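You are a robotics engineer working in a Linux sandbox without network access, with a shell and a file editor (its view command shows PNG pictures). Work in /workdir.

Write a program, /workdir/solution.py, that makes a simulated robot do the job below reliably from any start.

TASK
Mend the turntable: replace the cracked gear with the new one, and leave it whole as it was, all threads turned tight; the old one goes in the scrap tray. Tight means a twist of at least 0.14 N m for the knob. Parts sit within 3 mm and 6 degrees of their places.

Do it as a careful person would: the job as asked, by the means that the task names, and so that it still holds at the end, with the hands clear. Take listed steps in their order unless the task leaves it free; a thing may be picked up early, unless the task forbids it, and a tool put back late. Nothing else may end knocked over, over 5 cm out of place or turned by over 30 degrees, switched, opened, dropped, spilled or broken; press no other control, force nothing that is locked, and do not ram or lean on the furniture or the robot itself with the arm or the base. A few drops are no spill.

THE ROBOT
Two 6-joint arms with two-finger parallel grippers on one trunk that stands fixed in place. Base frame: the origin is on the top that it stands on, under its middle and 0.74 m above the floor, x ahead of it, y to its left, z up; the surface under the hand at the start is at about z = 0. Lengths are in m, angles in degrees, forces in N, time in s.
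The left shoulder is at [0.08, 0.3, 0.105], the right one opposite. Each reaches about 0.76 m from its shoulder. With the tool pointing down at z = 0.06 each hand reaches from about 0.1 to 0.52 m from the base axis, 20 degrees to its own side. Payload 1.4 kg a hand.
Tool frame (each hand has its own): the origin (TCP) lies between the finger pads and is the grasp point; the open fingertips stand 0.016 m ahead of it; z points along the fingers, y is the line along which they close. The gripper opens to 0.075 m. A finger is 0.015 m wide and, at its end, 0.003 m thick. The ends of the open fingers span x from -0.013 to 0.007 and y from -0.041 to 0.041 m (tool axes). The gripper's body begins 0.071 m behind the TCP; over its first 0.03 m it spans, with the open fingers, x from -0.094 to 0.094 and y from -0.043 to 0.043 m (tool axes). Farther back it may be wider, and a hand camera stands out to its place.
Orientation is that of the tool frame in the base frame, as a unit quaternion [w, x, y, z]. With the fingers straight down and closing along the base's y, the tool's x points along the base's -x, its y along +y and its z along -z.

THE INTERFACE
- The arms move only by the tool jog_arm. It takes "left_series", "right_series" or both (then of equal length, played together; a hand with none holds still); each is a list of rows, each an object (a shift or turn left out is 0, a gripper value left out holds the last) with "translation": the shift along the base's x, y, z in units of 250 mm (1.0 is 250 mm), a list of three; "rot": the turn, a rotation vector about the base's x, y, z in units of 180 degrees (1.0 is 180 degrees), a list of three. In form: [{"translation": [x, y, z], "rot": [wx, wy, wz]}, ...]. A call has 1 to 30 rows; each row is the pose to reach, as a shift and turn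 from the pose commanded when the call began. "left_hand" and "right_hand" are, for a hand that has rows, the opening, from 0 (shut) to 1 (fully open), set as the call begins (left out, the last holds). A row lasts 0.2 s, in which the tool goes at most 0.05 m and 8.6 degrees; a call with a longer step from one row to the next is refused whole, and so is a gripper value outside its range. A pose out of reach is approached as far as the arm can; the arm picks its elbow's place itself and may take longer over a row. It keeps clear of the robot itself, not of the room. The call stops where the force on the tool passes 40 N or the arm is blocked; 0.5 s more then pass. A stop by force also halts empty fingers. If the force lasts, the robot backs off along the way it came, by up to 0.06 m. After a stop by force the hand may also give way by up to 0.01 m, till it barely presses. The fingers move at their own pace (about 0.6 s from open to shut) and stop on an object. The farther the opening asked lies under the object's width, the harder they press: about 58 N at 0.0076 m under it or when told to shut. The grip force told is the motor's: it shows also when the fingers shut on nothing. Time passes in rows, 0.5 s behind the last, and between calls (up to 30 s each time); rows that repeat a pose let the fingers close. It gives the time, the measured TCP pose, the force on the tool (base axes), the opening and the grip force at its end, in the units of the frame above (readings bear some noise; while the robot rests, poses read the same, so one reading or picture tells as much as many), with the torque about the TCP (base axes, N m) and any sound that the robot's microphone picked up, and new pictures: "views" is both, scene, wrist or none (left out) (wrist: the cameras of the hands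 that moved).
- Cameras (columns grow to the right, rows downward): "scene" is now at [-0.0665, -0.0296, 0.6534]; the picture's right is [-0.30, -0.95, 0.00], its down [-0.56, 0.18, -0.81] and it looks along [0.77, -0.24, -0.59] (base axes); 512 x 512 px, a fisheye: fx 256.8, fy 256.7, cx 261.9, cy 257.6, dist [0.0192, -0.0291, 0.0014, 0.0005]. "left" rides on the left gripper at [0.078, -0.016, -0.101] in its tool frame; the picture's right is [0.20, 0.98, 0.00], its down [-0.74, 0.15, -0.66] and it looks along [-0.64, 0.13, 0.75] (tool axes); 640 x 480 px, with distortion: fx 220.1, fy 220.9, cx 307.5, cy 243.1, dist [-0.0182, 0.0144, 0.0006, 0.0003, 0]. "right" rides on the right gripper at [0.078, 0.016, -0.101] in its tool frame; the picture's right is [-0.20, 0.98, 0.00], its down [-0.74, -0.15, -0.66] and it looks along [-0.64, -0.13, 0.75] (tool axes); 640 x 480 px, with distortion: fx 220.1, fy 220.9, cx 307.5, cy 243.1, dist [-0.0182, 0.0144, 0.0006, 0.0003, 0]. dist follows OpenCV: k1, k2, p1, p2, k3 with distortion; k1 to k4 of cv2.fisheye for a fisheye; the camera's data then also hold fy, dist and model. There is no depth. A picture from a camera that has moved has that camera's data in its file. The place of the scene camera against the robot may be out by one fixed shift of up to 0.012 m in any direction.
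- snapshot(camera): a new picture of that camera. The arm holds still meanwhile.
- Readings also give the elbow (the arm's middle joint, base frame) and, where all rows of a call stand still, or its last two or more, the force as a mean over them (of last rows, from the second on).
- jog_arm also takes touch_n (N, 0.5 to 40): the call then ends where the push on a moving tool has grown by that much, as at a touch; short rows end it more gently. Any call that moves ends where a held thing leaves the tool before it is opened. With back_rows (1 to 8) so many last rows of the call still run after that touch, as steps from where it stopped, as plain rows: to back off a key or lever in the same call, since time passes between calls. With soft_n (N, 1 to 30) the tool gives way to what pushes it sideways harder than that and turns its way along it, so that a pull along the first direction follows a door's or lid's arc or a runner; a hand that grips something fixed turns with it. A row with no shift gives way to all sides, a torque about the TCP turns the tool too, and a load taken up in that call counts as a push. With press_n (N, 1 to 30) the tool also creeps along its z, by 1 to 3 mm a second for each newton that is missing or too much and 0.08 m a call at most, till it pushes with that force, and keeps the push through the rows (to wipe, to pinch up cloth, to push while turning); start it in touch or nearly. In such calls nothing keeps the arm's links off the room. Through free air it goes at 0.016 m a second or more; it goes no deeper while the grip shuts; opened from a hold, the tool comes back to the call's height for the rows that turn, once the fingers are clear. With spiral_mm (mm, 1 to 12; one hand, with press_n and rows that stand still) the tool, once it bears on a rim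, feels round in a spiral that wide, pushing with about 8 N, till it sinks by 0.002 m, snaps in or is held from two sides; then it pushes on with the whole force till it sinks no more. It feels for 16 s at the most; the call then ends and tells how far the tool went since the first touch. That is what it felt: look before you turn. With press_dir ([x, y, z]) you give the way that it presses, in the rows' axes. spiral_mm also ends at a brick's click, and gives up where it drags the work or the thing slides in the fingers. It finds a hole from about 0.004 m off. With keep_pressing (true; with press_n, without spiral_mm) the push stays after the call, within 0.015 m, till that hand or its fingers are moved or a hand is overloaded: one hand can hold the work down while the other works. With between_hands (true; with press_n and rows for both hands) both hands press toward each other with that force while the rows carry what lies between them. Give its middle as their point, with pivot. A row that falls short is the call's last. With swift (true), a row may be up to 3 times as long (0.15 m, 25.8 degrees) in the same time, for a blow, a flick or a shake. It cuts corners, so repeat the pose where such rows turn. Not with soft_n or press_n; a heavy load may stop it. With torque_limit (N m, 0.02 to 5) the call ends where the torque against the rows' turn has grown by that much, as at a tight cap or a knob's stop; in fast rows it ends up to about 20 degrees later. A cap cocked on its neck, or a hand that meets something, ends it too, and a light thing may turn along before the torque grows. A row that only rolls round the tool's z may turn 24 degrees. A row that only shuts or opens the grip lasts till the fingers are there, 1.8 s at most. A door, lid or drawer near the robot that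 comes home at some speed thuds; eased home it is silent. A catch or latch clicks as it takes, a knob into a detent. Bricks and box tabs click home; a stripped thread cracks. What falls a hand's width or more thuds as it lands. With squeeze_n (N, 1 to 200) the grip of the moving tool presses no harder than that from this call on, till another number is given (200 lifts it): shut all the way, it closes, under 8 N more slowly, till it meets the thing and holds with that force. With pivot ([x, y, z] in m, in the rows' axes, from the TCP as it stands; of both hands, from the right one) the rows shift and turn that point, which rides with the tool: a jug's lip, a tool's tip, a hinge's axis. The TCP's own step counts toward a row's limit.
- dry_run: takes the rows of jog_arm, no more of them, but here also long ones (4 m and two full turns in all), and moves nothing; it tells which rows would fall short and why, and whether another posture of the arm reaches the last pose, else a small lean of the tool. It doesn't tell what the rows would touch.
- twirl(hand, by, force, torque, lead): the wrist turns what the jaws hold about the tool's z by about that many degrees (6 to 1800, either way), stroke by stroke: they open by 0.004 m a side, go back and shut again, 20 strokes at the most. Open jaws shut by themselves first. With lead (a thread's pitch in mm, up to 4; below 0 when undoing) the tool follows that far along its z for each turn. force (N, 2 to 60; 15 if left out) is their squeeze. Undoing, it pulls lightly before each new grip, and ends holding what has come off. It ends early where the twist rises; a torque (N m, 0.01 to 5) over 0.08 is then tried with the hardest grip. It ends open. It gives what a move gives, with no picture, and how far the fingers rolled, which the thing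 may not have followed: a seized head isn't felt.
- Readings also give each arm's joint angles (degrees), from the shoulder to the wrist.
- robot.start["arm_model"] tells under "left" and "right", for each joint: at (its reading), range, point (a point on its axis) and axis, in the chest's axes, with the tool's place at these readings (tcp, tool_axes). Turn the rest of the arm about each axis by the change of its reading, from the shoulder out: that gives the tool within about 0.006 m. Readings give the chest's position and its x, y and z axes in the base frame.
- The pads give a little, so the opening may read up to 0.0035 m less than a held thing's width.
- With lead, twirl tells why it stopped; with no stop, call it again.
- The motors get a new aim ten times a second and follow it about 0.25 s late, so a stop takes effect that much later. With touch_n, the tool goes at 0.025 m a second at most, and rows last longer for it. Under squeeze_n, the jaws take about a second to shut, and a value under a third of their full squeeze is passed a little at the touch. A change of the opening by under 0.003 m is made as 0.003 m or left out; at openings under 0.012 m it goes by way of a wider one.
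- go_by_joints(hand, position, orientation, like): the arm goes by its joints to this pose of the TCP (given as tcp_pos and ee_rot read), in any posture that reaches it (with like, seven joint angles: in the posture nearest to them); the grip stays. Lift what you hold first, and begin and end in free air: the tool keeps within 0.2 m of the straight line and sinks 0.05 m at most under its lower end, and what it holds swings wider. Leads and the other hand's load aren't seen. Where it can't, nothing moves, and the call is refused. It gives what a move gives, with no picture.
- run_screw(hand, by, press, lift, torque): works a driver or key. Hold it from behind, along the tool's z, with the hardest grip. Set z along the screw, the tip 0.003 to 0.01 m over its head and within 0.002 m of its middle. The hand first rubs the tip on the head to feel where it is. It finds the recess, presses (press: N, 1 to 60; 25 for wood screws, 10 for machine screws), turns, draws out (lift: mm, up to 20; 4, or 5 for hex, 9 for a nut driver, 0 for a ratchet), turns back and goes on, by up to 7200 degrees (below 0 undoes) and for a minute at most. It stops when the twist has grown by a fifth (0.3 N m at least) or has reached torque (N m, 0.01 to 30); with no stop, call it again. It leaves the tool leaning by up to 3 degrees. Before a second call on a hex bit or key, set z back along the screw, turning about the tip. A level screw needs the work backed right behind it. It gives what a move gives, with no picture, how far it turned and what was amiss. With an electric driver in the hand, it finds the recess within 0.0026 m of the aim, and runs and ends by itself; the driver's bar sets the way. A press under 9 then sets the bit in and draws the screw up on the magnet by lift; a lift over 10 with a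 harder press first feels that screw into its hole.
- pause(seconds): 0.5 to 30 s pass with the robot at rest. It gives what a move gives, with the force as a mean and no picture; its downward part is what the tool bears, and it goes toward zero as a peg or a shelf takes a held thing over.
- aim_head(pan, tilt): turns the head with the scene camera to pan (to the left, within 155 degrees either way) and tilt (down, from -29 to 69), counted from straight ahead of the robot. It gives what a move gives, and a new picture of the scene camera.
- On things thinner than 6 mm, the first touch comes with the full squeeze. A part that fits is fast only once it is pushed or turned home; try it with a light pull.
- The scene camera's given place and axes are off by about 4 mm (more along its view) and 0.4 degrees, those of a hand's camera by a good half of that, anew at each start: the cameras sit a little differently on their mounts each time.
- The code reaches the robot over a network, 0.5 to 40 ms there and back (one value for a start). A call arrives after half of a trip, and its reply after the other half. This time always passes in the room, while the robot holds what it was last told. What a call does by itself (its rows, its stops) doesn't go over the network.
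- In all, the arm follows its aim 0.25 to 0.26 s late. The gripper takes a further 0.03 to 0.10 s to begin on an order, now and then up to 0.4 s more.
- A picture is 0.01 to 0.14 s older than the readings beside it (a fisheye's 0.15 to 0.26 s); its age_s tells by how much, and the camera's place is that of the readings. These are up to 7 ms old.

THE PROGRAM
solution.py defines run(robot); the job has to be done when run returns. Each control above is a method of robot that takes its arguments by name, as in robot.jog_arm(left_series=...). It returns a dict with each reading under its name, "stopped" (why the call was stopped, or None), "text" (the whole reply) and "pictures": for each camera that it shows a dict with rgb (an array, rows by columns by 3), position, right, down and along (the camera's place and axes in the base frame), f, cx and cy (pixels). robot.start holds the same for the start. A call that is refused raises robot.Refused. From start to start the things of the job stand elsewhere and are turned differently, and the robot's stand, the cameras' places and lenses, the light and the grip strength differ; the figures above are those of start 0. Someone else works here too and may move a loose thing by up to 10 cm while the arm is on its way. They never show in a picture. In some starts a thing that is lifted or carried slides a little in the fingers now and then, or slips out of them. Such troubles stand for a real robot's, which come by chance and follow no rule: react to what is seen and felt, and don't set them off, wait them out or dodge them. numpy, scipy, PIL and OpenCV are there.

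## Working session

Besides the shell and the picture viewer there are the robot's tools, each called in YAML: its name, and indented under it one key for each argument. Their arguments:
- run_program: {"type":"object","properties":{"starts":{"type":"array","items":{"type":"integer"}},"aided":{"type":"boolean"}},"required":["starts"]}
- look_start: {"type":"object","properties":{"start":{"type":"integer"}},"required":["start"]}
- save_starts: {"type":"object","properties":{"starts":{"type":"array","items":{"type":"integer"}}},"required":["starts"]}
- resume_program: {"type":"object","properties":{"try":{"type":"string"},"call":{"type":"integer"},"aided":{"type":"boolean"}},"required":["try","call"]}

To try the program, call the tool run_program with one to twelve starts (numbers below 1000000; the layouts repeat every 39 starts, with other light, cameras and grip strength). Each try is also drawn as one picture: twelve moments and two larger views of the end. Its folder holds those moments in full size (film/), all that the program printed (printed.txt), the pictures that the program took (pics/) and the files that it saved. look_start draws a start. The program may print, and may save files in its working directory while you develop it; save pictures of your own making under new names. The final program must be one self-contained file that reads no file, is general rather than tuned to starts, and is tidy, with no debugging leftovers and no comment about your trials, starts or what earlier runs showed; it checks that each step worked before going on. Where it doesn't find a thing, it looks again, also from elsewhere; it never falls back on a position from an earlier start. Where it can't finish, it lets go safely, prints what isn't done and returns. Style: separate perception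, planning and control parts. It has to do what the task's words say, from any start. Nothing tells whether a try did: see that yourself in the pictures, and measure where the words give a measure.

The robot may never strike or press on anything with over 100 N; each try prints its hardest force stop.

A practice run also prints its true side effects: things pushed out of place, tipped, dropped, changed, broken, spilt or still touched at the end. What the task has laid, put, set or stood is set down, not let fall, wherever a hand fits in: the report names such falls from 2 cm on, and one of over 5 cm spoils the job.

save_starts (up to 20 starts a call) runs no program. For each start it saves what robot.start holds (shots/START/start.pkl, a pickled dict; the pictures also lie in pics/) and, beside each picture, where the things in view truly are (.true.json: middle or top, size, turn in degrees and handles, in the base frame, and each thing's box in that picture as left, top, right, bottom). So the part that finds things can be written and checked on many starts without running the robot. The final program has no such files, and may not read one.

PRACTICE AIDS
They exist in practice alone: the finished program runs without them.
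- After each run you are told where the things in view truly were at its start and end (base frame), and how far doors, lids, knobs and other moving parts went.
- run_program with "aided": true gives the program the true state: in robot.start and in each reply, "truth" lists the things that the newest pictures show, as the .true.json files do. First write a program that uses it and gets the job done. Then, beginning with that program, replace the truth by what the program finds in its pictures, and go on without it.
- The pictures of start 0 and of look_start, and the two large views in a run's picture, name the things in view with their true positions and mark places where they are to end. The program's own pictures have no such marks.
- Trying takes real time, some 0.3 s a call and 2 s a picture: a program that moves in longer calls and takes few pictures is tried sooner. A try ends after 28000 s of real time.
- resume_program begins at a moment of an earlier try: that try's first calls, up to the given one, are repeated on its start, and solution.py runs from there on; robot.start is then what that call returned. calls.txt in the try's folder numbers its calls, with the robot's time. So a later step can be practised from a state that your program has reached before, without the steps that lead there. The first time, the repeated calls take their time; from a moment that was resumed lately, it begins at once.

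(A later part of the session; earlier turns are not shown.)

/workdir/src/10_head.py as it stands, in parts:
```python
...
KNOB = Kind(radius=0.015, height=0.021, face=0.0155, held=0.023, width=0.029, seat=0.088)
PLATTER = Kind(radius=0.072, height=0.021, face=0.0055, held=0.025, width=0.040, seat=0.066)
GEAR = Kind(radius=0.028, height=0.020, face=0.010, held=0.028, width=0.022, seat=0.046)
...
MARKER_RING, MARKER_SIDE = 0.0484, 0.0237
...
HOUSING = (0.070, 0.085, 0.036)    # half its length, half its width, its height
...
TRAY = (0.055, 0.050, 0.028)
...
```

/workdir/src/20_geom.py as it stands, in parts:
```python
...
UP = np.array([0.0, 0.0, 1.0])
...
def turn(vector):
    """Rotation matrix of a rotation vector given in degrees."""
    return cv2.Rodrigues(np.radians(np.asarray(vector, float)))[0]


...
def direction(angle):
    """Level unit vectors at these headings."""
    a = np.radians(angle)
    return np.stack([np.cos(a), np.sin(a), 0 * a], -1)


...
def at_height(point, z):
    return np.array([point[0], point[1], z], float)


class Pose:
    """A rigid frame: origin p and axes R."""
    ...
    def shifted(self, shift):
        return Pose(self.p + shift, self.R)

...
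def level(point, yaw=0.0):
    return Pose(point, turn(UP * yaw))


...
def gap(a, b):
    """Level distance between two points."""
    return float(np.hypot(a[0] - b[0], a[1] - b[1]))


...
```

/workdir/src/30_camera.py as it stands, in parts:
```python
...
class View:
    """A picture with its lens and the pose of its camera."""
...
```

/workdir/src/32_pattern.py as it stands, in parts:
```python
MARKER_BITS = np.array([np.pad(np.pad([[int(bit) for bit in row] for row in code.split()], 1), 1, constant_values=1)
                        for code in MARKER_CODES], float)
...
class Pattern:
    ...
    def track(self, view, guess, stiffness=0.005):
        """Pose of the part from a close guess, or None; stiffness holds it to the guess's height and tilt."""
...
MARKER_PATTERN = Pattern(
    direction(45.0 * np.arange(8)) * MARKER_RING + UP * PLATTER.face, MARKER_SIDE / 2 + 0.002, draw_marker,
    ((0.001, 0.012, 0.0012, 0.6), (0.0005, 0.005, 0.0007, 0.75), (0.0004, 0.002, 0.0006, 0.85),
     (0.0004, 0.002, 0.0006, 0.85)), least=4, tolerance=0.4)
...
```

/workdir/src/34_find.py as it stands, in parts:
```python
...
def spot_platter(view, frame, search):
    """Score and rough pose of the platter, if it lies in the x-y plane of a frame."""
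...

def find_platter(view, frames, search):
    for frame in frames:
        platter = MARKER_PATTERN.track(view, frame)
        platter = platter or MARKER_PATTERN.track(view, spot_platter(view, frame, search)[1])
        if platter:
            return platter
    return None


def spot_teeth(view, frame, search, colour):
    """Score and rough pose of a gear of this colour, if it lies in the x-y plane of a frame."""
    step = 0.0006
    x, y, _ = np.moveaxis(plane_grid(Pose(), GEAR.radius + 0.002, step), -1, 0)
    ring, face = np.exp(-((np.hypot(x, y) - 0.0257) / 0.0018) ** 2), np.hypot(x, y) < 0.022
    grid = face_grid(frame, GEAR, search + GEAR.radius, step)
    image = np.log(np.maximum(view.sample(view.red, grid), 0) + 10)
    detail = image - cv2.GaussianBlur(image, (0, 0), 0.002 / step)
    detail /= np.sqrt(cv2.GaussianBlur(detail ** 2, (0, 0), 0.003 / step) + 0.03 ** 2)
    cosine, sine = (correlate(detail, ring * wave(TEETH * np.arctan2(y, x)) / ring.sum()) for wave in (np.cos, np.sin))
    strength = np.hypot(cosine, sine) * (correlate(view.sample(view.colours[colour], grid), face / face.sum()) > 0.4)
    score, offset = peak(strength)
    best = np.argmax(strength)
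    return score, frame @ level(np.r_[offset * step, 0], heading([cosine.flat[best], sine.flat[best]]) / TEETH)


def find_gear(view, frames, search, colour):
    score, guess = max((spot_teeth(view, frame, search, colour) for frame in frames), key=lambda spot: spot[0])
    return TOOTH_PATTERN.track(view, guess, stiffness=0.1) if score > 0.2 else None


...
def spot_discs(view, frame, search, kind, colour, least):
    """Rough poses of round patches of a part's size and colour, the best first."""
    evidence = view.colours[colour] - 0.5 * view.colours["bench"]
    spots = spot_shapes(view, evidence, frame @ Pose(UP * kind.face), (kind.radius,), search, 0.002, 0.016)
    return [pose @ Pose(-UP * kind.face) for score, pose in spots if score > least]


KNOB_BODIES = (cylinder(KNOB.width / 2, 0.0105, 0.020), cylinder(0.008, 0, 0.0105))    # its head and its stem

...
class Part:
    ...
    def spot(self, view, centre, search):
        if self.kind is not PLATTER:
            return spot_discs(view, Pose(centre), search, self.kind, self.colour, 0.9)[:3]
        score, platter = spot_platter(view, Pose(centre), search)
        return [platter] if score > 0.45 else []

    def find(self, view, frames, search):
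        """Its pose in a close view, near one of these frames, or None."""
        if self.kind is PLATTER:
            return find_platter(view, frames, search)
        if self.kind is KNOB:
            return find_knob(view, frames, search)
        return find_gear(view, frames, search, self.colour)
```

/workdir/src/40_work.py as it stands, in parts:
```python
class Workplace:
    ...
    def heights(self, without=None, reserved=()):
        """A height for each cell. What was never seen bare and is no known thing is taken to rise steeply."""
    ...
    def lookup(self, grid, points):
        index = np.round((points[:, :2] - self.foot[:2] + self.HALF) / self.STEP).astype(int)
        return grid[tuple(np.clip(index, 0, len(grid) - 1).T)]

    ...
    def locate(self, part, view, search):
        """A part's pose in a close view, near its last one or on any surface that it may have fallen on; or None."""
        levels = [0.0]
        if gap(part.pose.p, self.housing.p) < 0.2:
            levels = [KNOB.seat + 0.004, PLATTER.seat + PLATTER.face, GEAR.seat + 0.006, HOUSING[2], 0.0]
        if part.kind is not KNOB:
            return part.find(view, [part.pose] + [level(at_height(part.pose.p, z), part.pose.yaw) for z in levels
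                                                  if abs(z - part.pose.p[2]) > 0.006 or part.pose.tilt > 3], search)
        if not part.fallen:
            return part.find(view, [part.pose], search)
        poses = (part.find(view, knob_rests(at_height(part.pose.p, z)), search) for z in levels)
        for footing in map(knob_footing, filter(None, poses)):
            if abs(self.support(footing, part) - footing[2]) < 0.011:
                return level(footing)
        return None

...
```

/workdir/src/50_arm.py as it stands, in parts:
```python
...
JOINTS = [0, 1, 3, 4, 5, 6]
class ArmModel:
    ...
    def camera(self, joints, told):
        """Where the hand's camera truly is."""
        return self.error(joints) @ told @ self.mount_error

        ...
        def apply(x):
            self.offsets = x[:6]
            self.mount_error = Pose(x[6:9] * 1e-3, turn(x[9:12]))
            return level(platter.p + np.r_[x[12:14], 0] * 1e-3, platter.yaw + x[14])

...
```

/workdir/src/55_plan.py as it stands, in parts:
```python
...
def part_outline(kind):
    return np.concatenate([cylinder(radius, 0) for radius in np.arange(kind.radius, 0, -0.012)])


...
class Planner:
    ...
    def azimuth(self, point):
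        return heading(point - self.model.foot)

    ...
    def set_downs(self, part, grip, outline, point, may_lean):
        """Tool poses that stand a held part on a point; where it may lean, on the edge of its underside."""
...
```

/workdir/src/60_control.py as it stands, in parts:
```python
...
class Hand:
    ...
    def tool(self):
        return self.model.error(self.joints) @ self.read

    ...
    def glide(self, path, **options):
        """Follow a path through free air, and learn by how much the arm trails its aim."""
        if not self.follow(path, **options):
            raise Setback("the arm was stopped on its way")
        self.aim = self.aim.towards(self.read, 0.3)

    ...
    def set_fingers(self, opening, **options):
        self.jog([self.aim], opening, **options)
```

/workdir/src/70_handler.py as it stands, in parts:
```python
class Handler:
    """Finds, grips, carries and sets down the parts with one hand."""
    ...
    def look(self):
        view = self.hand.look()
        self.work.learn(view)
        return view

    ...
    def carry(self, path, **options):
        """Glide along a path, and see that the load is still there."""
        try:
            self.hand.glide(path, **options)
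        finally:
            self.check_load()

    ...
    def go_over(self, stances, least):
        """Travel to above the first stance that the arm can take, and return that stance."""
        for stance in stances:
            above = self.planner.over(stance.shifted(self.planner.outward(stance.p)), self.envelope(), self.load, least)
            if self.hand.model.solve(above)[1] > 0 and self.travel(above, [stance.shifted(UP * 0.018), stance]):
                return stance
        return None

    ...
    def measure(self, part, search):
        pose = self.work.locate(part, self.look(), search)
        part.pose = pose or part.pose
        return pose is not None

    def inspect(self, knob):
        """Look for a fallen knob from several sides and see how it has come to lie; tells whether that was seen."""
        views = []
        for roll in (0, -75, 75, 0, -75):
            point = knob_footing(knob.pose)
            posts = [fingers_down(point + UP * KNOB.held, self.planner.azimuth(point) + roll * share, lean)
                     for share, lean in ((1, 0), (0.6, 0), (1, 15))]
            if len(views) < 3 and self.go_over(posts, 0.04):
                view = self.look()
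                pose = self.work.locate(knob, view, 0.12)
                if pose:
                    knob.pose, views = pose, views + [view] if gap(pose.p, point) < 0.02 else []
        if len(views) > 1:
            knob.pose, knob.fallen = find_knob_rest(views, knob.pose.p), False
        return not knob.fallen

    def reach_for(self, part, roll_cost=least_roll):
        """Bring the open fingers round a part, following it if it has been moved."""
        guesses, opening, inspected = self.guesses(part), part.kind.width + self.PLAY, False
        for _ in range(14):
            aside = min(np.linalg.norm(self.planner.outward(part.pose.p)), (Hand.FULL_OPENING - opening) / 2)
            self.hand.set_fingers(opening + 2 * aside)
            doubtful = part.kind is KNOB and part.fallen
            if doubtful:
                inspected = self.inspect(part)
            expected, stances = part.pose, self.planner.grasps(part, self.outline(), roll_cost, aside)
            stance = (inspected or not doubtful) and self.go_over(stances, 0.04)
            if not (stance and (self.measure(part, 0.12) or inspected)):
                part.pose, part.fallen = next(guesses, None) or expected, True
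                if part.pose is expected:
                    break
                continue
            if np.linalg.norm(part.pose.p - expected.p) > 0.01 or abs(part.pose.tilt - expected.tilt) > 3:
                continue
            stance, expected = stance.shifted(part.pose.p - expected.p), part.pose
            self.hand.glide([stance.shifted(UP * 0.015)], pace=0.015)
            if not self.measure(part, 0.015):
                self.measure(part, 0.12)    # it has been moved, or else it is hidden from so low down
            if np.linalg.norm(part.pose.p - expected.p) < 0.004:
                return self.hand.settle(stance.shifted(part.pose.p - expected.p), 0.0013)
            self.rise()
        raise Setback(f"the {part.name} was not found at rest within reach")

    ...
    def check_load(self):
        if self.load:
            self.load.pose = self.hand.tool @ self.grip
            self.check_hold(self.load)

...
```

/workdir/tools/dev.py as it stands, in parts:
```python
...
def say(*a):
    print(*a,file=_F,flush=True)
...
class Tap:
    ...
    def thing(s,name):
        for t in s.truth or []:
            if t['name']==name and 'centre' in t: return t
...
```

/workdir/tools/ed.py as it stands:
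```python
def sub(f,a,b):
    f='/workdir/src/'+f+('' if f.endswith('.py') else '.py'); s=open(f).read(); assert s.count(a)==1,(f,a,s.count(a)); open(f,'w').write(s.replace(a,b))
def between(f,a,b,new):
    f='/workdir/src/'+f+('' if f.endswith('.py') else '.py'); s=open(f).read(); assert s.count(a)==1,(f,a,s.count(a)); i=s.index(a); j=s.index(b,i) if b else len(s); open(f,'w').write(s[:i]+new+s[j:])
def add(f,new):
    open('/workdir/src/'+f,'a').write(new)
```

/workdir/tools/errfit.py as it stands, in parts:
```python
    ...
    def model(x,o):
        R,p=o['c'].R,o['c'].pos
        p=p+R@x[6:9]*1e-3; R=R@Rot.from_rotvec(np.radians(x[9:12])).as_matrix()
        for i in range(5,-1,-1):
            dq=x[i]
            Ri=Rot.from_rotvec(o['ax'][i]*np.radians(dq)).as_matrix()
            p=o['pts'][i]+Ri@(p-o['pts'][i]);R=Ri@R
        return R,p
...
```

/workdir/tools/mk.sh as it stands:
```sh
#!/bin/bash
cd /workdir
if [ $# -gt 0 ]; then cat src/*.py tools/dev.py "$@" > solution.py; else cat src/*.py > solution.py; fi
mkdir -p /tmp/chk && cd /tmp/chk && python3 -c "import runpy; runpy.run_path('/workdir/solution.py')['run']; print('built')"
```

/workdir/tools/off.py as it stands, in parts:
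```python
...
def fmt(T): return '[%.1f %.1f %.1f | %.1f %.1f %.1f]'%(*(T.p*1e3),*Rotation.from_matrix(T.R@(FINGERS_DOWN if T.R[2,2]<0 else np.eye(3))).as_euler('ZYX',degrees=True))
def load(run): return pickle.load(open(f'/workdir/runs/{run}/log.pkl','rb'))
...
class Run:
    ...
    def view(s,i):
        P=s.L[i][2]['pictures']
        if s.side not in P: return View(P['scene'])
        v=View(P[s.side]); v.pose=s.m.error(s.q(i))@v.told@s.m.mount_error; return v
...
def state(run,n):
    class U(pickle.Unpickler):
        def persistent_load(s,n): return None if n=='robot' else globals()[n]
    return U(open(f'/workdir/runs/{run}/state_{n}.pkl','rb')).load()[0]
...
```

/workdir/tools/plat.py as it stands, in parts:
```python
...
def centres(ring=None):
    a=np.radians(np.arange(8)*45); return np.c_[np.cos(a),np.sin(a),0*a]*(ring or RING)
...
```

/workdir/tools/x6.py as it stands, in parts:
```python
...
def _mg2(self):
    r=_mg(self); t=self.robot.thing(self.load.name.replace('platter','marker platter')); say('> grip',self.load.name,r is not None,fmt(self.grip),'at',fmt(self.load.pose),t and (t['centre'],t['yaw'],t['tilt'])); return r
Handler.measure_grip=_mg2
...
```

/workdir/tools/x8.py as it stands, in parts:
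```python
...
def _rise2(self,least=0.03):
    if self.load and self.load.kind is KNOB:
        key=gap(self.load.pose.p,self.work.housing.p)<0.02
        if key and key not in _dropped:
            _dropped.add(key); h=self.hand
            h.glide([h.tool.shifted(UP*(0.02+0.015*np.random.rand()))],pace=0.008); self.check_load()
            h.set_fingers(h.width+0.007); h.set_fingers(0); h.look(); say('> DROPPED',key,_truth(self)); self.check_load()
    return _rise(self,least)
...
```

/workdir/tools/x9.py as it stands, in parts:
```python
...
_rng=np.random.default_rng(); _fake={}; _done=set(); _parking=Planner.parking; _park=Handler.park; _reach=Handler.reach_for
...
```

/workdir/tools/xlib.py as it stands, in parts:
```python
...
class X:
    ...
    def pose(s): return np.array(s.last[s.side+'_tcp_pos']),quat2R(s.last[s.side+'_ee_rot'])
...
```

```bash
cd /workdir; cat > /tmp/a.py <<'E'
exec(open('/workdir/tools/off.py').read())
import time
codes=[cv2.aruco.Dictionary.getByteListFromBits(bits[2:-2,2:-2].astype(np.uint8)) for bits in MARKER_BITS]
R=cv2.aruco.ArucoDetector(cv2.aruco.Dictionary(np.concatenate(codes),5,1))
square=np.array([[-1,-1,0],[-1,1,0],[1,1,0],[1,-1,0]])*MARKER_SIDE/2
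def read(view):
    corners,idx,_=R.detectMarkers(view.rgb)
    lens=np.r_[np.c_[np.diag(view.focal),view.centre],[[0,0,1]]]
    for px,i in zip(corners,np.ravel(idx)):
        ok,r,t=cv2.solvePnP(square+MARKER_PATTERN.centres[i],px[0],lens,view.dist,flags=cv2.SOLVEPNP_IPPE)
        yield i,view.pose@Pose(t.ravel(),cv2.Rodrigues(r)[0])
for run,n,ii in (('054_start209',264,(268,274,278,282)),('054_start215',227,(231,237,241))):
    L=load(run); job=state(run,n); side=job.hand.side
    for i in ii:
        k=i
        while side+'_joint angles' not in L[k][2]: k-=1
        v=View(L[i][2]['pictures'][side]); v.pose=job.hand.model.camera(np.array(L[k][2][side+'_joint angles'])[JOINTS],v.told)
        print(run,i)
        for j,p in read(v):
            q=MARKER_PATTERN.track(v,p); print('  ',j,fmt(p),q and fmt(q))
E
python3 /tmp/a.py
```

```text
054_start209 268
   6 [292.9 -346.4 31.0 | -63.7 2.5 0.6] [293.0 -346.6 29.7 | -63.6 -0.8 -0.3]
   5 [292.9 -347.0 28.9 | -64.0 0.6 0.5] [293.0 -346.6 29.7 | -63.6 -0.8 -0.3]
   7 [293.5 -347.3 28.5 | -63.8 -1.3 -0.1] [293.0 -346.6 29.7 | -63.6 -0.8 -0.3]
   4 [294.4 -345.9 28.1 | -63.5 -2.2 4.9] [293.0 -346.6 29.7 | -63.6 -0.8 -0.3]
   0 [295.3 -347.6 27.4 | -64.3 -0.6 0.3] [293.0 -346.6 29.7 | -63.6 -0.8 -0.3]
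   3 [293.9 -346.0 27.0 | -64.0 0.5 -0.7] [293.0 -346.6 29.7 | -63.6 -0.8 -0.3]
   1 [294.5 -347.9 27.9 | -62.7 1.2 0.6] [293.0 -346.6 29.7 | -63.6 -0.8 -0.3]
054_start209 274
   5 [293.6 -346.1 24.1 | -62.0 4.3 -1.5] [293.5 -347.9 28.8 | -64.0 -0.7 -0.2]
   6 [294.8 -352.5 23.7 | -59.5 -47.1 -6.0] None
054_start209 278
   4 [294.3 -346.0 30.7 | -63.9 -2.5 10.7] [293.6 -346.4 28.8 | -63.8 -0.8 -0.3]
   5 [292.8 -346.5 24.5 | -64.4 3.2 -2.5] [293.6 -346.4 28.8 | -63.8 -0.8 -0.3]
   3 [293.7 -346.4 29.8 | -63.6 -1.7 -1.5] [293.6 -346.4 28.8 | -63.8 -0.8 -0.3]
   6 [293.5 -346.5 28.2 | -63.4 -0.6 -0.2] [293.6 -346.4 28.8 | -63.8 -0.8 -0.3]
   5 [560.5 -184.2 5.0 | 10.8 -46.7 21.8] None
   2 [293.9 -346.0 28.8 | -64.7 -0.6 -2.1] [293.6 -346.4 28.8 | -63.8 -0.8 -0.3]
   1 [294.5 -347.8 27.0 | -63.2 1.6 1.5] [293.6 -346.4 28.8 | -63.8 -0.8 -0.3]
054_start209 282
   4 [295.4 -347.1 27.3 | -62.7 -0.3 -2.1] [294.2 -347.9 28.9 | -63.7 -0.7 -0.6]
   5 [292.8 -349.3 42.6 | -61.3 9.9 35.6] [294.2 -347.9 28.9 | -63.7 -0.7 -0.6]
   3 [294.5 -345.9 25.4 | -65.7 0.9 -3.1] [294.2 -347.9 28.9 | -63.7 -0.7 -0.6]
   6 [295.4 -347.3 25.0 | -62.9 -4.6 0.6] [294.2 -347.9 28.9 | -63.7 -0.7 -0.6]
   2 [294.8 -348.5 31.2 | -62.7 -1.3 -3.7] [294.2 -347.9 28.9 | -63.7 -0.7 -0.6]
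   7 [293.9 -347.8 26.8 | -62.6 1.4 -2.5] [294.2 -347.9 28.9 | -63.7 -0.7 -0.6]
   1 [297.4 -348.3 22.5 | -62.7 -3.0 -1.0] [294.2 -347.9 28.9 | -63.7 -0.7 -0.6]
   0 [295.4 -347.4 28.4 | -65.7 -1.8 -4.6] [294.2 -347.9 28.9 | -63.7 -0.7 -0.6]
054_start215 231
   4 [292.6 -289.8 23.2 | 24.7 5.2 15.7] [292.6 -289.8 23.1 | 23.9 4.9 19.1]
   7 [292.9 -290.1 24.7 | 24.3 6.6 20.2] [292.6 -289.8 23.1 | 23.9 4.9 19.1]
   3 [292.9 -290.5 24.5 | 23.4 4.3 17.8] [292.6 -289.8 23.1 | 23.9 4.9 19.1]
   0 [293.1 -288.4 22.1 | 24.3 5.6 19.7] [292.6 -289.8 23.1 | 23.9 4.9 19.1]
   2 [292.0 -287.5 21.9 | 23.5 5.0 18.3] [292.6 -289.8 23.1 | 23.9 4.9 19.1]
   1 [294.5 -288.5 23.2 | 25.8 6.5 17.9] [292.6 -289.8 23.1 | 23.9 4.9 19.1]
   0 [599.5 -48.4 29.5 | 43.3 -53.5 2.4] [601.2 -45.9 27.2 | 41.9 -59.8 1.7]
   3 [608.8 -33.6 25.7 | 6.5 -82.2 54.3] [601.2 -45.9 27.2 | 41.9 -59.9 1.7]
054_start215 237
   3 [295.4 -291.6 20.2 | 21.4 1.4 19.8] [294.8 -291.0 22.9 | 23.4 4.4 18.1]
   4 [296.5 -292.2 14.9 | 22.6 2.9 20.2] [294.8 -291.0 22.9 | 23.4 4.4 18.1]
   2 [293.6 -292.2 24.8 | 23.0 8.5 17.0] [294.8 -291.0 22.9 | 23.4 4.4 18.1]
   5 [292.7 -290.5 25.5 | 27.5 5.3 25.5] [294.8 -291.0 22.9 | 23.4 4.4 18.1]
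   1 [297.0 -289.6 16.4 | 22.5 3.9 18.5] [294.8 -291.0 22.9 | 23.4 4.4 18.1]
   6 [299.6 -291.7 15.6 | 21.1 6.5 17.7] [294.8 -291.0 22.9 | 23.4 4.4 18.1]
054_start215 241
   0 [299.2 -290.8 22.8 | 25.2 7.0 17.7] [297.2 -290.5 22.4 | 23.6 4.4 18.1]
   5 [296.6 -290.2 19.1 | 24.1 7.7 15.6] [297.2 -290.5 22.4 | 23.6 4.4 18.1]
   7 [300.6 -289.6 16.9 | 24.6 5.8 17.4] [297.2 -290.5 22.4 | 23.6 4.4 18.1]
   6 [303.6 -288.1 13.1 | 22.4 8.7 18.2] [297.2 -290.5 22.4 | 23.6 4.4 18.1]
```

```bash
cd /workdir; cat > /tmp/e.py <<'E'
exec(open('/workdir/tools/ed.py').read())
between('34_find','def find_platter(','def spot_teeth(','''def read_markers(view, centre, search):
    """Rough poses of a platter near a point, however it lies: one for each marker that a hand's camera can read."""
    if view.fisheye:
        return []
    codes = [cv2.aruco.Dictionary.getByteListFromBits(np.uint8(bits[2:-2, 2:-2])) for bits in MARKER_BITS]
    outlines, indices, _ = cv2.aruco.ArucoDetector(cv2.aruco.Dictionary(np.vstack(codes), 5, 1)).detectMarkers(view.rgb)
    corners = np.array([[-1, -1, 0], [-1, 1, 0], [1, 1, 0], [1, -1, 0]]) * MARKER_SIDE / 2
    lens, poses = np.r_[np.c_[np.diag(view.focal), view.centre], [UP]], []
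    for outline, index in zip(outlines, np.ravel(indices)):
        _, rotation, shift = cv2.solvePnP(corners + MARKER_PATTERN.centres[index], outline[0], lens, view.dist,
                                          flags=cv2.SOLVEPNP_IPPE)
        poses.append(view.pose @ Pose(shift.ravel(), cv2.Rodrigues(rotation)[0]))
    return [pose for pose in poses if gap(pose.p, centre) < search + 0.02 and pose.p[2] > -0.015 and pose.tilt < 45]


def find_platter(view, frames, search):
    spots = (spot_platter(view, frame, search)[1] for frame in frames)
    poses = (MARKER_PATTERN.track(view, guess) for guess in chain(frames, read_markers(view, frames[0].p, search), spots))
    return next(filter(None, poses), None)


''')
sub('34_find','''KNOB_BODIES = (''','''def find_fallen_gear(view, centre, search, colour):
    """Pose of a gear at any height and tilt, sought along the line of sight to each patch of its colour; or None."""
    turns = [turn([x, y, 0]) for x, y in product(range(-40, 41, 8), repeat=2) if np.hypot(x, y) < 42]
    for spot in spot_discs(view, Pose(at_height(centre, 0.02)), search + 0.02, GEAR, colour, 0.5)[:3]:
        sight = spot.apply(UP * GEAR.face) - view.pose.p
        faces = [view.pose.p + sight * (z - view.pose.p[2]) / sight[2] for z in np.arange(0.012, 0.08, 0.008)]
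        gear = find_gear(view, [Pose(face - R[:, 2] * GEAR.face, R) for face in faces for R in turns], 0.01, colour)
        if gear:
            return gear
    return None


KNOB_BODIES = (''')
sub('34_find','''        return [platter] if score > 0.45 else []
''','''        return [level(pose.p) for pose in read_markers(view, centre, search)] + [platter] * (score > 0.45)
''')
sub('40_work','''            return part.find(view, [part.pose] + [level(at_height(part.pose.p, z), part.pose.yaw) for z in levels
                                                  if abs(z - part.pose.p[2]) > 0.006 or part.pose.tilt > 3], search)
''','''            pose = part.find(view, [part.pose] + [level(at_height(part.pose.p, z), part.pose.yaw) for z in levels
                                                  if abs(z - part.pose.p[2]) > 0.006 or part.pose.tilt > 3], search)
            return pose if pose or part.kind is PLATTER else find_fallen_gear(view, part.pose.p, search, part.colour)
''')
sub('70_handler','''        part.pose = pose or part.pose
        return pose is not None
''','''        if pose:
            part.pose, part.fallen = pose, part.fallen and part.kind is KNOB
        return pose is not None
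''')
sub('70_handler','self.go_over(stances, 0.04)\n            if not (stance','self.go_over(stances, 0.07 if part.fallen else 0.04)\n            if not (stance')
E
python3 /tmp/e.py
cat > tools/x10.py <<'E'
_dropped=set(); _rng=np.random.default_rng(int(_time.time()*1e3)%100000)
def _edge(pose,half,out):
    """a random point on the outline of a box, moved outwards"""
    k=_rng.integers(2); s=_rng.choice([-1,1]); p=np.zeros(3); p[k]=s*(half[k]+out); p[1-k]=_rng.uniform(-1,1)*half[1-k]
    return pose.apply(p)
def _inject(self):
    part=self.load; w=self.work; h=self.hand
    if part is None or part.kind is KNOB or part.name in _dropped or (part.kind is PLATTER and w.old_gear.pose is None): return
    _dropped.add(part.name); r=part.kind.radius
    for _ in range(40):
        what=_rng.choice(['tray','housing'])
        out=_rng.uniform(-0.7,0.7)*r
        p=_edge(w.tray,TRAY[:2],out) if what=='tray' else _edge(w.housing,HOUSING[:2],abs(out)*0.8+(0.02 if part.kind is PLATTER else -0.008))
        if not 0.18<gap(p,w.foot)<0.36 or gap(p,w.housing.p)<r+0.012: continue
        z=w.lookup(w.heights(part),Pose(p).apply(part_outline(part.kind))).max()
        if z>0.06: continue
        p=at_height(p,z+_rng.uniform(0.008,0.018))
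        stance=self.go_over(self.planner.set_downs(part,self.grip,self.outline(),p,False)[:1],0.03)
        if stance: break
    else: return say('> NO DROP')
    self.carry([stance],pace=0.012)
    h.set_fingers(h.width+0.008); h.glide([h.tool.shifted(UP*0.03)]); h.set_fingers(0)
    h.glide([h.tool.shifted(UP*0.01+direction(self.planner.azimuth(p)+_rng.choice([-90,90]))*0.035)])
    h.look(); t=self.robot.thing(part.name.replace('platter','marker platter'))
    say('> DROPPED',part.name,what,'%.3f'%out,p,t and (t['centre'],t['yaw'],t['tilt'])); self.check_load()
_pick=Handler.pick
def _pick2(self,*a):
    _pick(self,*a); _inject(self)
Handler.pick=_pick2
E
python3 tools/lint.py; tools/mk.sh tools/x6.py tools/x10.py
```

```text
undefined set() set()
unused [] []
long [366] lines 1638
built
```

```bash
cd /workdir; cat > /tmp/e.py <<'E'
exec(open('/workdir/tools/ed.py').read())
sub('34_find','''    spots = (spot_platter(view, frame, search)[1] for frame in frames)
    poses = (MARKER_PATTERN.track(view, guess) for guess in chain(frames, read_markers(view, frames[0].p, search), spots))
    return next(filter(None, poses), None)
''','''    spots = (spot_platter(view, frame, search)[1] for frame in frames)
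    guesses = chain(frames, read_markers(view, frames[0].p, search), spots)
    return next(filter(None, (MARKER_PATTERN.track(view, guess) for guess in guesses)), None)
''')
E
python3 /tmp/e.py; python3 tools/lint.py; cat > /tmp/a.py <<'E'
exec(open('/workdir/tools/off.py').read())
import time
def view(L,job,i):
    side=job.hand.side;k=i
    while side+'_joint angles' not in L[k][2]: k-=1
    v=View(L[i][2]['pictures'][side]); v.pose=job.hand.model.camera(np.array(L[k][2][side+'_joint angles'])[JOINTS],v.told); return v
for run,n,ii in (('054_start209',264,(268,274,278,282)),('054_start215',227,(231,237,241))):
    L=load(run); job=state(run,n); w=job.work
    for i in ii:
        v=view(L,job,i); t=time.time(); p=w.locate(w.platter,v,0.12); print(run,i,p and fmt(p),'%.1f'%(time.time()-t),[fmt(s) for s in w.spots(w.platter,v)][-2:])
        t=time.time(); p=find_fallen_gear(v,w.old_gear.pose.p,0.05,'tan'); print('   old',fmt(w.old_gear.pose),p and fmt(p),'%.1f'%(time.time()-t))
        t=time.time(); p=find_fallen_gear(v,w.new_gear.pose.p,0.05,'white'); print('   new',fmt(w.new_gear.pose),p and fmt(p),'%.1f'%(time.time()-t))
E
python3 /tmp/a.py; tools/mk.sh tools/x6.py tools/x10.py
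```

```text
undefined set() set()
unused [] []
long [] lines 1638
054_start209 268 [293.0 -346.6 29.7 | -63.6 -0.8 -0.3] 0.1 ['[293.9 -346.0 27.0 | 0.0 0.0 0.0]', '[294.5 -347.9 27.9 | 0.0 0.0 0.0]']
   old [272.0 -298.1 1.7 | -38.8 0.1 0.6] None 2.9
   new [256.7 -102.4 49.8 | 74.0 0.0 -0.6] [259.1 -102.0 45.2 | 4.3 -0.5 -0.2] 2.9
054_start209 274 [293.5 -347.9 28.8 | -64.0 -0.7 -0.2] 0.0 ['[293.6 -346.1 24.1 | 0.0 0.0 0.0]']
   old [272.0 -298.1 1.7 | -38.8 0.1 0.6] None 5.7
   new [256.7 -102.4 49.8 | 74.0 0.0 -0.6] [261.1 -103.5 44.5 | 4.3 -0.6 -0.3] 2.9
054_start209 278 [293.6 -346.4 28.8 | -63.8 -0.8 -0.3] 0.0 ['[293.9 -346.0 28.8 | 0.0 0.0 0.0]', '[294.5 -347.8 27.0 | 0.0 0.0 0.0]']
   old [272.0 -298.1 1.7 | -38.8 0.1 0.6] None 0.0
   new [256.7 -102.4 49.8 | 74.0 0.0 -0.6] None 0.0
054_start209 282 [294.2 -347.9 28.9 | -63.7 -0.7 -0.6] 0.0 ['[297.4 -348.3 22.5 | 0.0 0.0 0.0]', '[295.4 -347.4 28.4 | 0.0 0.0 0.0]']
   old [272.0 -298.1 1.7 | -38.8 0.1 0.6] None 0.0
   new [256.7 -102.4 49.8 | 74.0 0.0 -0.6] None 0.0
054_start215 231 [292.6 -289.8 23.1 | 23.9 4.9 19.1] 0.1 ['[292.0 -287.5 21.9 | 0.0 0.0 0.0]', '[294.5 -288.5 23.2 | 0.0 0.0 0.0]']
   old [424.6 -261.0 3.7 | -34.7 -3.9 0.3] None 5.8
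   new [252.8 -154.8 49.5 | 65.7 -0.6 -0.2] None 0.0
054_start215 237 [294.8 -291.0 22.9 | 23.4 4.4 18.1] 0.1 ['[297.0 -289.6 16.4 | 0.0 0.0 0.0]', '[299.6 -291.7 15.6 | 0.0 0.0 0.0]']
   old [424.6 -261.0 3.7 | -34.7 -3.9 0.3] None 5.6
   new [252.8 -154.8 49.5 | 65.7 -0.6 -0.2] [256.3 -154.4 46.8 | -3.8 -0.3 0.1] 2.8
054_start215 241 [297.2 -290.5 22.4 | 23.6 4.4 18.1] 0.1 ['[300.6 -289.6 16.9 | 0.0 0.0 0.0]', '[303.6 -288.1 13.1 | 0.0 0.0 0.0]']
   old [424.6 -261.0 3.7 | -34.7 -3.9 0.3] None 8.5
   new [252.8 -154.8 49.5 | 65.7 -0.6 -0.2] None 0.0
built
```

run_program:
  starts: [209,215,2,11,20,29,33,36]
  aided: true

```text
start 209: the program ran to its end; ended at 332 s after 275 calls; force stops 0; side effects: none; picture: runs/055_start209/film.png
truly, at the start (base frame, m): new gear middle [0.154, -0.161, 0.01], turned 87.0 degrees; marker platter middle [0.277, -0.1, 0.077], turned -90.0 degrees; knob middle [0.277, -0.1, 0.098], turned -90.0 degrees; scrap tray top [0.292, -0.294, 0.004], turned -89.0 degrees; scrap tray middle [0.292, -0.294, 0.014], turned -89.0 degrees; leaflet middle [0.54, -0.082, 0.133], turned -85.0 degrees; rubber pad middle [0.367, -0.535, 0.012], turned -75.0 degrees; toothed rack middle [0.282, -0.576, 0.017], turned -85.0 degrees; pinion middle [0.217, -0.54, 0.009], turned 0.0 degrees; gripper finger middle [0.377, -0.615, 0.043], turned -100.0 degrees; servo middle [0.215, -0.62, 0.025], turned -78.0 degrees
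truly, at the end (base frame, m): idler wheel middle [0.277, -0.136, 0.047], turned -90.0 degrees; new gear middle [0.089, -0.055, 0.01], turned 127.0 degrees; marker platter middle [0.21, -0.436, 0.011], turned 177.0 degrees; knob middle [0.242, 0.048, 0.011], turned -29.0 degrees; cracked gear middle [0.29, -0.296, 0.014], turned 106.0 degrees; scrap tray top [0.292, -0.294, 0.004], turned -89.0 degrees; scrap tray middle [0.292, -0.294, 0.014], turned -89.0 degrees; rubber pad middle [0.367, -0.535, 0.012], turned -75.0 degrees; pinion middle [0.217, -0.54, 0.009], turned 0.0 degrees; toothed rack middle [0.282, -0.576, 0.017], turned -85.0 degrees; leaflet middle [0.54, -0.082, 0.133], turned -85.0 degrees; gripper finger middle [0.377, -0.615, 0.043], turned -100.0 degrees; servo middle [0.215, -0.62, 0.025], turned -78.0 degrees
Trouble at 'put the cracked gear in the scrap tray': the cracked gear slipped out of the fingers.
Trouble at 'fit the new gear': the new gear slipped out of the fingers.
Trouble at 'fit the new gear': the fingers missed the new gear.
Trouble at 'fit the new gear': the fingers missed the new gear.
Trouble at 'fit the new gear': the fingers missed the new gear.
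Trouble at 'fit the new gear': the fingers missed the new gear.
Trouble at 'fit the new gear': the fingers missed the new gear.
Not done: fit the new gear, fit the platter, screw the knob on tight, check the turntable.

start 215: the program ran to its end; ended at 455 s after 342 calls; force stops 0; side effects: none; picture: runs/055_start215/film.png
truly, at the start (base frame, m): new gear middle [0.358, -0.44, 0.01], turned -140.0 degrees; marker platter middle [0.267, -0.158, 0.077], turned -45.0 degrees; knob middle [0.267, -0.158, 0.098], turned -45.0 degrees; scrap tray top [0.43, -0.263, 0.004], turned -55.0 degrees; scrap tray middle [0.43, -0.263, 0.014], turned -55.0 degrees; leaflet middle [0.475, -0.018, 0.133], turned -46.0 degrees; pinion middle [0.535, -0.511, 0.009], turned 45.0 degrees; rubber pad middle [0.638, -0.402, 0.012], turned -30.0 degrees; servo middle [0.591, -0.569, 0.025], turned -33.0 degrees; gripper finger middle [0.701, -0.451, 0.043], turned -55.0 degrees
truly, at the end (base frame, m): marker platter middle [0.267, -0.158, 0.077], turned -45.0 degrees; knob middle [0.267, -0.158, 0.098], turned 84.0 degrees; cracked gear middle [0.438, -0.263, 0.014], turned -14.0 degrees; scrap tray top [0.431, -0.263, 0.004], turned -56.0 degrees; scrap tray middle [0.431, -0.263, 0.014], turned -56.0 degrees; leaflet middle [0.475, -0.018, 0.133], turned -46.0 degrees; pinion middle [0.535, -0.511, 0.009], turned 45.0 degrees; rubber pad middle [0.638, -0.402, 0.012], turned -30.0 degrees; servo middle [0.591, -0.569, 0.025], turned -33.0 degrees
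Trouble at 'put the cracked gear in the scrap tray': the cracked gear slipped out of the fingers.
Trouble at 'fit the new gear': the new gear slipped out of the fingers.
Trouble at 'fit the platter': the platter slipped out of the fingers.
The turntable is mended.

start 2: the program ran to its end; ended at 281 s after 228 calls; force stops 0; side effects: none; picture: runs/055_start2/film.png
truly, at the start (base frame, m): new gear middle [0.225, -0.348, 0.01], turned 72.0 degrees; marker platter middle [0.267, -0.158, 0.077], turned -45.0 degrees; knob middle [0.267, -0.158, 0.098], turned -45.0 degrees; scrap tray top [0.422, -0.306, 0.004], turned -62.0 degrees; scrap tray middle [0.422, -0.306, 0.014], turned -62.0 degrees; leaflet middle [0.485, -0.057, 0.133], turned -47.0 degrees; pinion middle [0.535, -0.511, 0.009], turned 45.0 degrees; rubber pad middle [0.638, -0.402, 0.012], turned -30.0 degrees; toothed rack middle [0.606, -0.491, 0.017], turned -40.0 degrees; servo middle [0.591, -0.569, 0.025], turned -33.0 degrees; gripper finger middle [0.701, -0.451, 0.043], turned -55.0 degrees
truly, at the end (base frame, m): idler wheel middle [0.292, -0.183, 0.047], turned -45.0 degrees; new gear middle [0.218, -0.359, 0.01], turned 69.0 degrees; marker platter middle [0.317, -0.466, 0.011], turned -127.0 degrees; knob middle [0.31, -0.312, 0.011], turned -23.0 degrees; cracked gear middle [0.24, -0.291, 0.01], turned 27.0 degrees; scrap tray top [0.422, -0.306, 0.004], turned -62.0 degrees; scrap tray middle [0.422, -0.306, 0.014], turned -62.0 degrees; leaflet middle [0.485, -0.057, 0.133], turned -47.0 degrees; rubber pad middle [0.638, -0.402, 0.012], turned -30.0 degrees; servo middle [0.591, -0.569, 0.025], turned -33.0 degrees
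Trouble at 'put the cracked gear in the scrap tray': the cracked gear slipped out of the fingers.
Trouble at 'put the cracked gear in the scrap tray': the fingers missed the cracked gear.
Trouble at 'put the cracked gear in the scrap tray': the fingers missed the cracked gear.
Trouble at 'put the cracked gear in the scrap tray': the fingers missed the cracked gear.
Trouble at 'put the cracked gear in the scrap tray': the fingers missed the cracked gear.
Trouble at 'put the cracked gear in the scrap tray': the fingers missed the cracked gear.
Not done: put the cracked gear in the scrap tray, fit the new gear, fit the platter, screw the knob on tight, check the turntable.

start 11: the program ran to its end; ended at 530 s after 396 calls; force stops 0; side effects: none; picture: runs/055_start11/film.png
truly, at the start (base frame, m): new gear middle [0.291, -0.388, 0.01], turned -155.0 degrees; marker platter middle [0.267, -0.158, 0.077], turned -45.0 degrees; knob middle [0.267, -0.158, 0.098], turned -45.0 degrees; scrap tray top [0.434, -0.333, 0.004], turned -158.0 degrees; scrap tray middle [0.434, -0.333, 0.014], turned -158.0 degrees; pinion middle [0.535, -0.511, 0.009], turned 45.0 degrees; rubber pad middle [0.638, -0.402, 0.012], turned -30.0 degrees; leaflet middle [0.556, -0.051, 0.133], turned -64.0 degrees; servo middle [0.591, -0.569, 0.025], turned -33.0 degrees; gripper finger middle [0.701, -0.451, 0.043], turned -55.0 degrees
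truly, at the end (base frame, m): marker platter middle [0.267, -0.157, 0.077], turned -45.0 degrees; knob middle [0.267, -0.158, 0.098], turned 89.0 degrees; cracked gear middle [0.434, -0.34, 0.014], turned -86.0 degrees; scrap tray top [0.434, -0.333, 0.004], turned -158.0 degrees; scrap tray middle [0.434, -0.333, 0.014], turned -158.0 degrees; leaflet middle [0.556, -0.051, 0.133], turned -64.0 degrees; pinion middle [0.535, -0.511, 0.009], turned 45.0 degrees; rubber pad middle [0.638, -0.402, 0.012], turned -30.0 degrees; servo middle [0.591, -0.569, 0.025], turned -33.0 degrees
Trouble at 'put the cracked gear in the scrap tray': the cracked gear slipped out of the fingers.
Trouble at 'fit the new gear': the new gear slipped out of the fingers.
Trouble at 'fit the platter': the platter slipped out of the fingers.
The turntable is mended.

start 20: the program ran to its end; ended at 296 s after 233 calls; force stops 0; side effects: none; picture: runs/055_start20/film.png
truly, at the start (base frame, m): new gear middle [0.358, -0.44, 0.01], turned -140.0 degrees; marker platter middle [0.267, -0.158, 0.077], turned -45.0 degrees; knob middle [0.267, -0.158, 0.098], turned -45.0 degrees; scrap tray top [0.43, -0.263, 0.004], turned -55.0 degrees; scrap tray middle [0.43, -0.263, 0.014], turned -55.0 degrees; leaflet middle [0.475, -0.018, 0.133], turned -46.0 degrees; pinion middle [0.535, -0.511, 0.009], turned 45.0 degrees; rubber pad middle [0.638, -0.402, 0.012], turned -30.0 degrees; gripper finger middle [0.701, -0.451, 0.043], turned -55.0 degrees
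truly, at the end (base frame, m): idler wheel middle [0.292, -0.183, 0.047], turned -45.0 degrees; new gear middle [0.358, -0.44, 0.01], turned -140.0 degrees; marker platter middle [0.25, -0.368, 0.011], turned -101.0 degrees; knob middle [0.327, -0.288, 0.011], turned -60.0 degrees; cracked gear middle [0.38, -0.215, 0.012], turned 106.0 degrees; scrap tray top [0.438, -0.273, 0.004], turned -51.0 degrees; scrap tray middle [0.438, -0.273, 0.014], turned -51.0 degrees; leaflet middle [0.475, -0.018, 0.133], turned -46.0 degrees; rubber pad middle [0.638, -0.402, 0.012], turned -30.0 degrees; servo middle [0.591, -0.569, 0.025], turned -33.0 degrees
Trouble at 'put the cracked gear in the scrap tray': the cracked gear slipped out of the fingers.
Trouble at 'put the cracked gear in the scrap tray': the fingers missed the cracked gear.
Trouble at 'put the cracked gear in the scrap tray': the fingers missed the cracked gear.
Trouble at 'put the cracked gear in the scrap tray': the fingers missed the cracked gear.
Trouble at 'put the cracked gear in the scrap tray': the fingers missed the cracked gear.
Trouble at 'put the cracked gear in the scrap tray': the fingers missed the cracked gear.
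Not done: put the cracked gear in the scrap tray, fit the new gear, fit the platter, screw the knob on tight, check the turntable.

start 29: the program ran to its end; ended at 484 s after 362 calls; force stops 0; side effects: none; picture: runs/055_start29/film.png
truly, at the start (base frame, m): new gear middle [0.317, -0.344, 0.01], turned 146.0 degrees; marker platter middle [0.267, -0.158, 0.077], turned -45.0 degrees; knob middle [0.267, -0.158, 0.098], turned -45.0 degrees; scrap tray top [0.464, -0.318, 0.004], turned 10.0 degrees; scrap tray middle [0.464, -0.318, 0.014], turned 10.0 degrees; pinion middle [0.535, -0.511, 0.009], turned 45.0 degrees; rubber pad middle [0.638, -0.402, 0.012], turned -30.0 degrees; toothed rack middle [0.606, -0.491, 0.017], turned -40.0 degrees; leaflet middle [0.44, 0.034, 0.133], turned -55.0 degrees; servo middle [0.591, -0.569, 0.025], turned -33.0 degrees
truly, at the end (base frame, m): marker platter middle [0.266, -0.158, 0.077], turned -45.0 degrees; knob middle [0.267, -0.158, 0.098], turned 104.0 degrees; cracked gear middle [0.467, -0.32, 0.014], turned -82.0 degrees; scrap tray top [0.465, -0.318, 0.004], turned 10.0 degrees; scrap tray middle [0.465, -0.318, 0.014], turned 10.0 degrees; leaflet middle [0.44, 0.034, 0.133], turned -55.0 degrees; pinion middle [0.535, -0.511, 0.009], turned 45.0 degrees; servo middle [0.591, -0.569, 0.025], turned -33.0 degrees
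Trouble at 'put the cracked gear in the scrap tray': the cracked gear slipped out of the fingers.
Trouble at 'fit the new gear': the new gear slipped out of the fingers.
Trouble at 'fit the platter': the platter slipped out of the fingers.
The turntable is mended.

start 33: the program ran to its end; ended at 454 s after 339 calls; force stops 0; side effects: none; picture: runs/055_start33/film.png
truly, at the start (base frame, m): new gear middle [0.144, -0.157, 0.01], turned -138.0 degrees; marker platter middle [0.277, -0.1, 0.077], turned -90.0 degrees; knob middle [0.277, -0.1, 0.098], turned -90.0 degrees; scrap tray top [0.333, -0.268, 0.004], turned -68.0 degrees; scrap tray middle [0.333, -0.268, 0.014], turned -68.0 degrees; leaflet middle [0.56, -0.195, 0.133], turned -86.0 degrees; rubber pad middle [0.367, -0.535, 0.012], turned -75.0 degrees; toothed rack middle [0.282, -0.576, 0.017], turned -85.0 degrees; pinion middle [0.217, -0.54, 0.009], turned 0.0 degrees; gripper finger middle [0.377, -0.615, 0.043], turned -100.0 degrees; servo middle [0.215, -0.62, 0.025], turned -78.0 degrees
truly, at the end (base frame, m): idler wheel middle [0.277, -0.136, 0.047], turned -90.0 degrees; new gear middle [0.144, -0.157, 0.01], turned -138.0 degrees; marker platter middle [0.232, -0.416, 0.011], turned -170.0 degrees; knob middle [0.243, -0.243, 0.011], turned -87.0 degrees; cracked gear middle [0.342, -0.355, 0.023], turned -155.0 degrees; scrap tray top [0.333, -0.267, 0.004], turned -68.0 degrees; scrap tray middle [0.333, -0.267, 0.014], turned -68.0 degrees; leaflet middle [0.56, -0.195, 0.133], turned -86.0 degrees; rubber pad middle [0.367, -0.535, 0.012], turned -75.0 degrees; pinion middle [0.217, -0.54, 0.009], turned 0.0 degrees; toothed rack middle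 [0.282, -0.576, 0.017], turned -85.0 degrees; gripper finger middle [0.377, -0.615, 0.043], turned -100.0 degrees; servo middle [0.215, -0.62, 0.025], turned -78.0 degrees
Trouble at 'put the cracked gear in the scrap tray': the cracked gear slipped out of the fingers.
Trouble at 'put the cracked gear in the scrap tray': the cracked gear was not found at rest within reach.
Trouble at 'put the cracked gear in the scrap tray': the cracked gear was not found at rest within reach.
Trouble at 'put the cracked gear in the scrap tray': the cracked gear was not found at rest within reach.
Trouble at 'put the cracked gear in the scrap tray': the cracked gear was not found at rest within reach.
Trouble at 'put the cracked gear in the scrap tray': the cracked gear was not found at rest within reach.
Not done: put the cracked gear in the scrap tray, fit the new gear, fit the platter, screw the knob on tight, check the turntable.

start 36: the program ran to its end; ended at 482 s after 413 calls; force stops 0; side effects: none; picture: runs/055_start36/film.png
truly, at the start (base frame, m): new gear middle [0.177, -0.136, 0.01], turned 7.0 degrees; marker platter middle [0.277, -0.1, 0.077], turned -90.0 degrees; knob middle [0.277, -0.1, 0.098], turned -90.0 degrees; scrap tray top [0.253, -0.297, 0.004], turned -91.0 degrees; scrap tray middle [0.253, -0.297, 0.014], turned -91.0 degrees; leaflet middle [0.598, -0.17, 0.133], turned -92.0 degrees; rubber pad middle [0.367, -0.535, 0.012], turned -75.0 degrees; toothed rack middle [0.282, -0.576, 0.017], turned -85.0 degrees; pinion middle [0.217, -0.54, 0.009], turned 0.0 degrees; gripper finger middle [0.377, -0.615, 0.043], turned -100.0 degrees; servo middle [0.215, -0.62, 0.025], turned -78.0 degrees
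truly, at the end (base frame, m): idler wheel middle [0.277, -0.136, 0.047], turned -90.0 degrees; new gear middle [0.283, -0.238, 0.016], turned 83.0 degrees; marker platter middle [0.404, -0.265, 0.011], turned -127.0 degrees; knob middle [0.394, -0.142, 0.011], turned -81.0 degrees; cracked gear middle [0.249, -0.309, 0.014], turned -73.0 degrees; scrap tray top [0.253, -0.309, 0.004], turned -91.0 degrees; scrap tray middle [0.253, -0.309, 0.014], turned -91.0 degrees; rubber pad middle [0.367, -0.535, 0.012], turned -75.0 degrees; pinion middle [0.217, -0.54, 0.009], turned 0.0 degrees; toothed rack middle [0.282, -0.576, 0.017], turned -85.0 degrees; leaflet middle [0.598, -0.17, 0.133], turned -92.0 degrees; gripper finger middle [0.377, -0.615, 0.043], turned -100.0 degrees; servo middle [0.215, -0.62, 0.025], turned -78.0 degrees
Trouble at 'put the cracked gear in the scrap tray': the cracked gear slipped out of the fingers.
Trouble at 'fit the new gear': the new gear slipped out of the fingers.
Trouble at 'fit the new gear': the new gear was not found at rest within reach.
Trouble at 'fit the new gear': the new gear was not found at rest within reach.
Trouble at 'fit the new gear': the new gear was not found at rest within reach.
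Trouble at 'fit the new gear': the new gear was not found at rest within reach.
Trouble at 'fit the new gear': the new gear was not found at rest within reach.
Not done: fit the new gear, fit the platter, screw the knob on tight, check the turntable.
```

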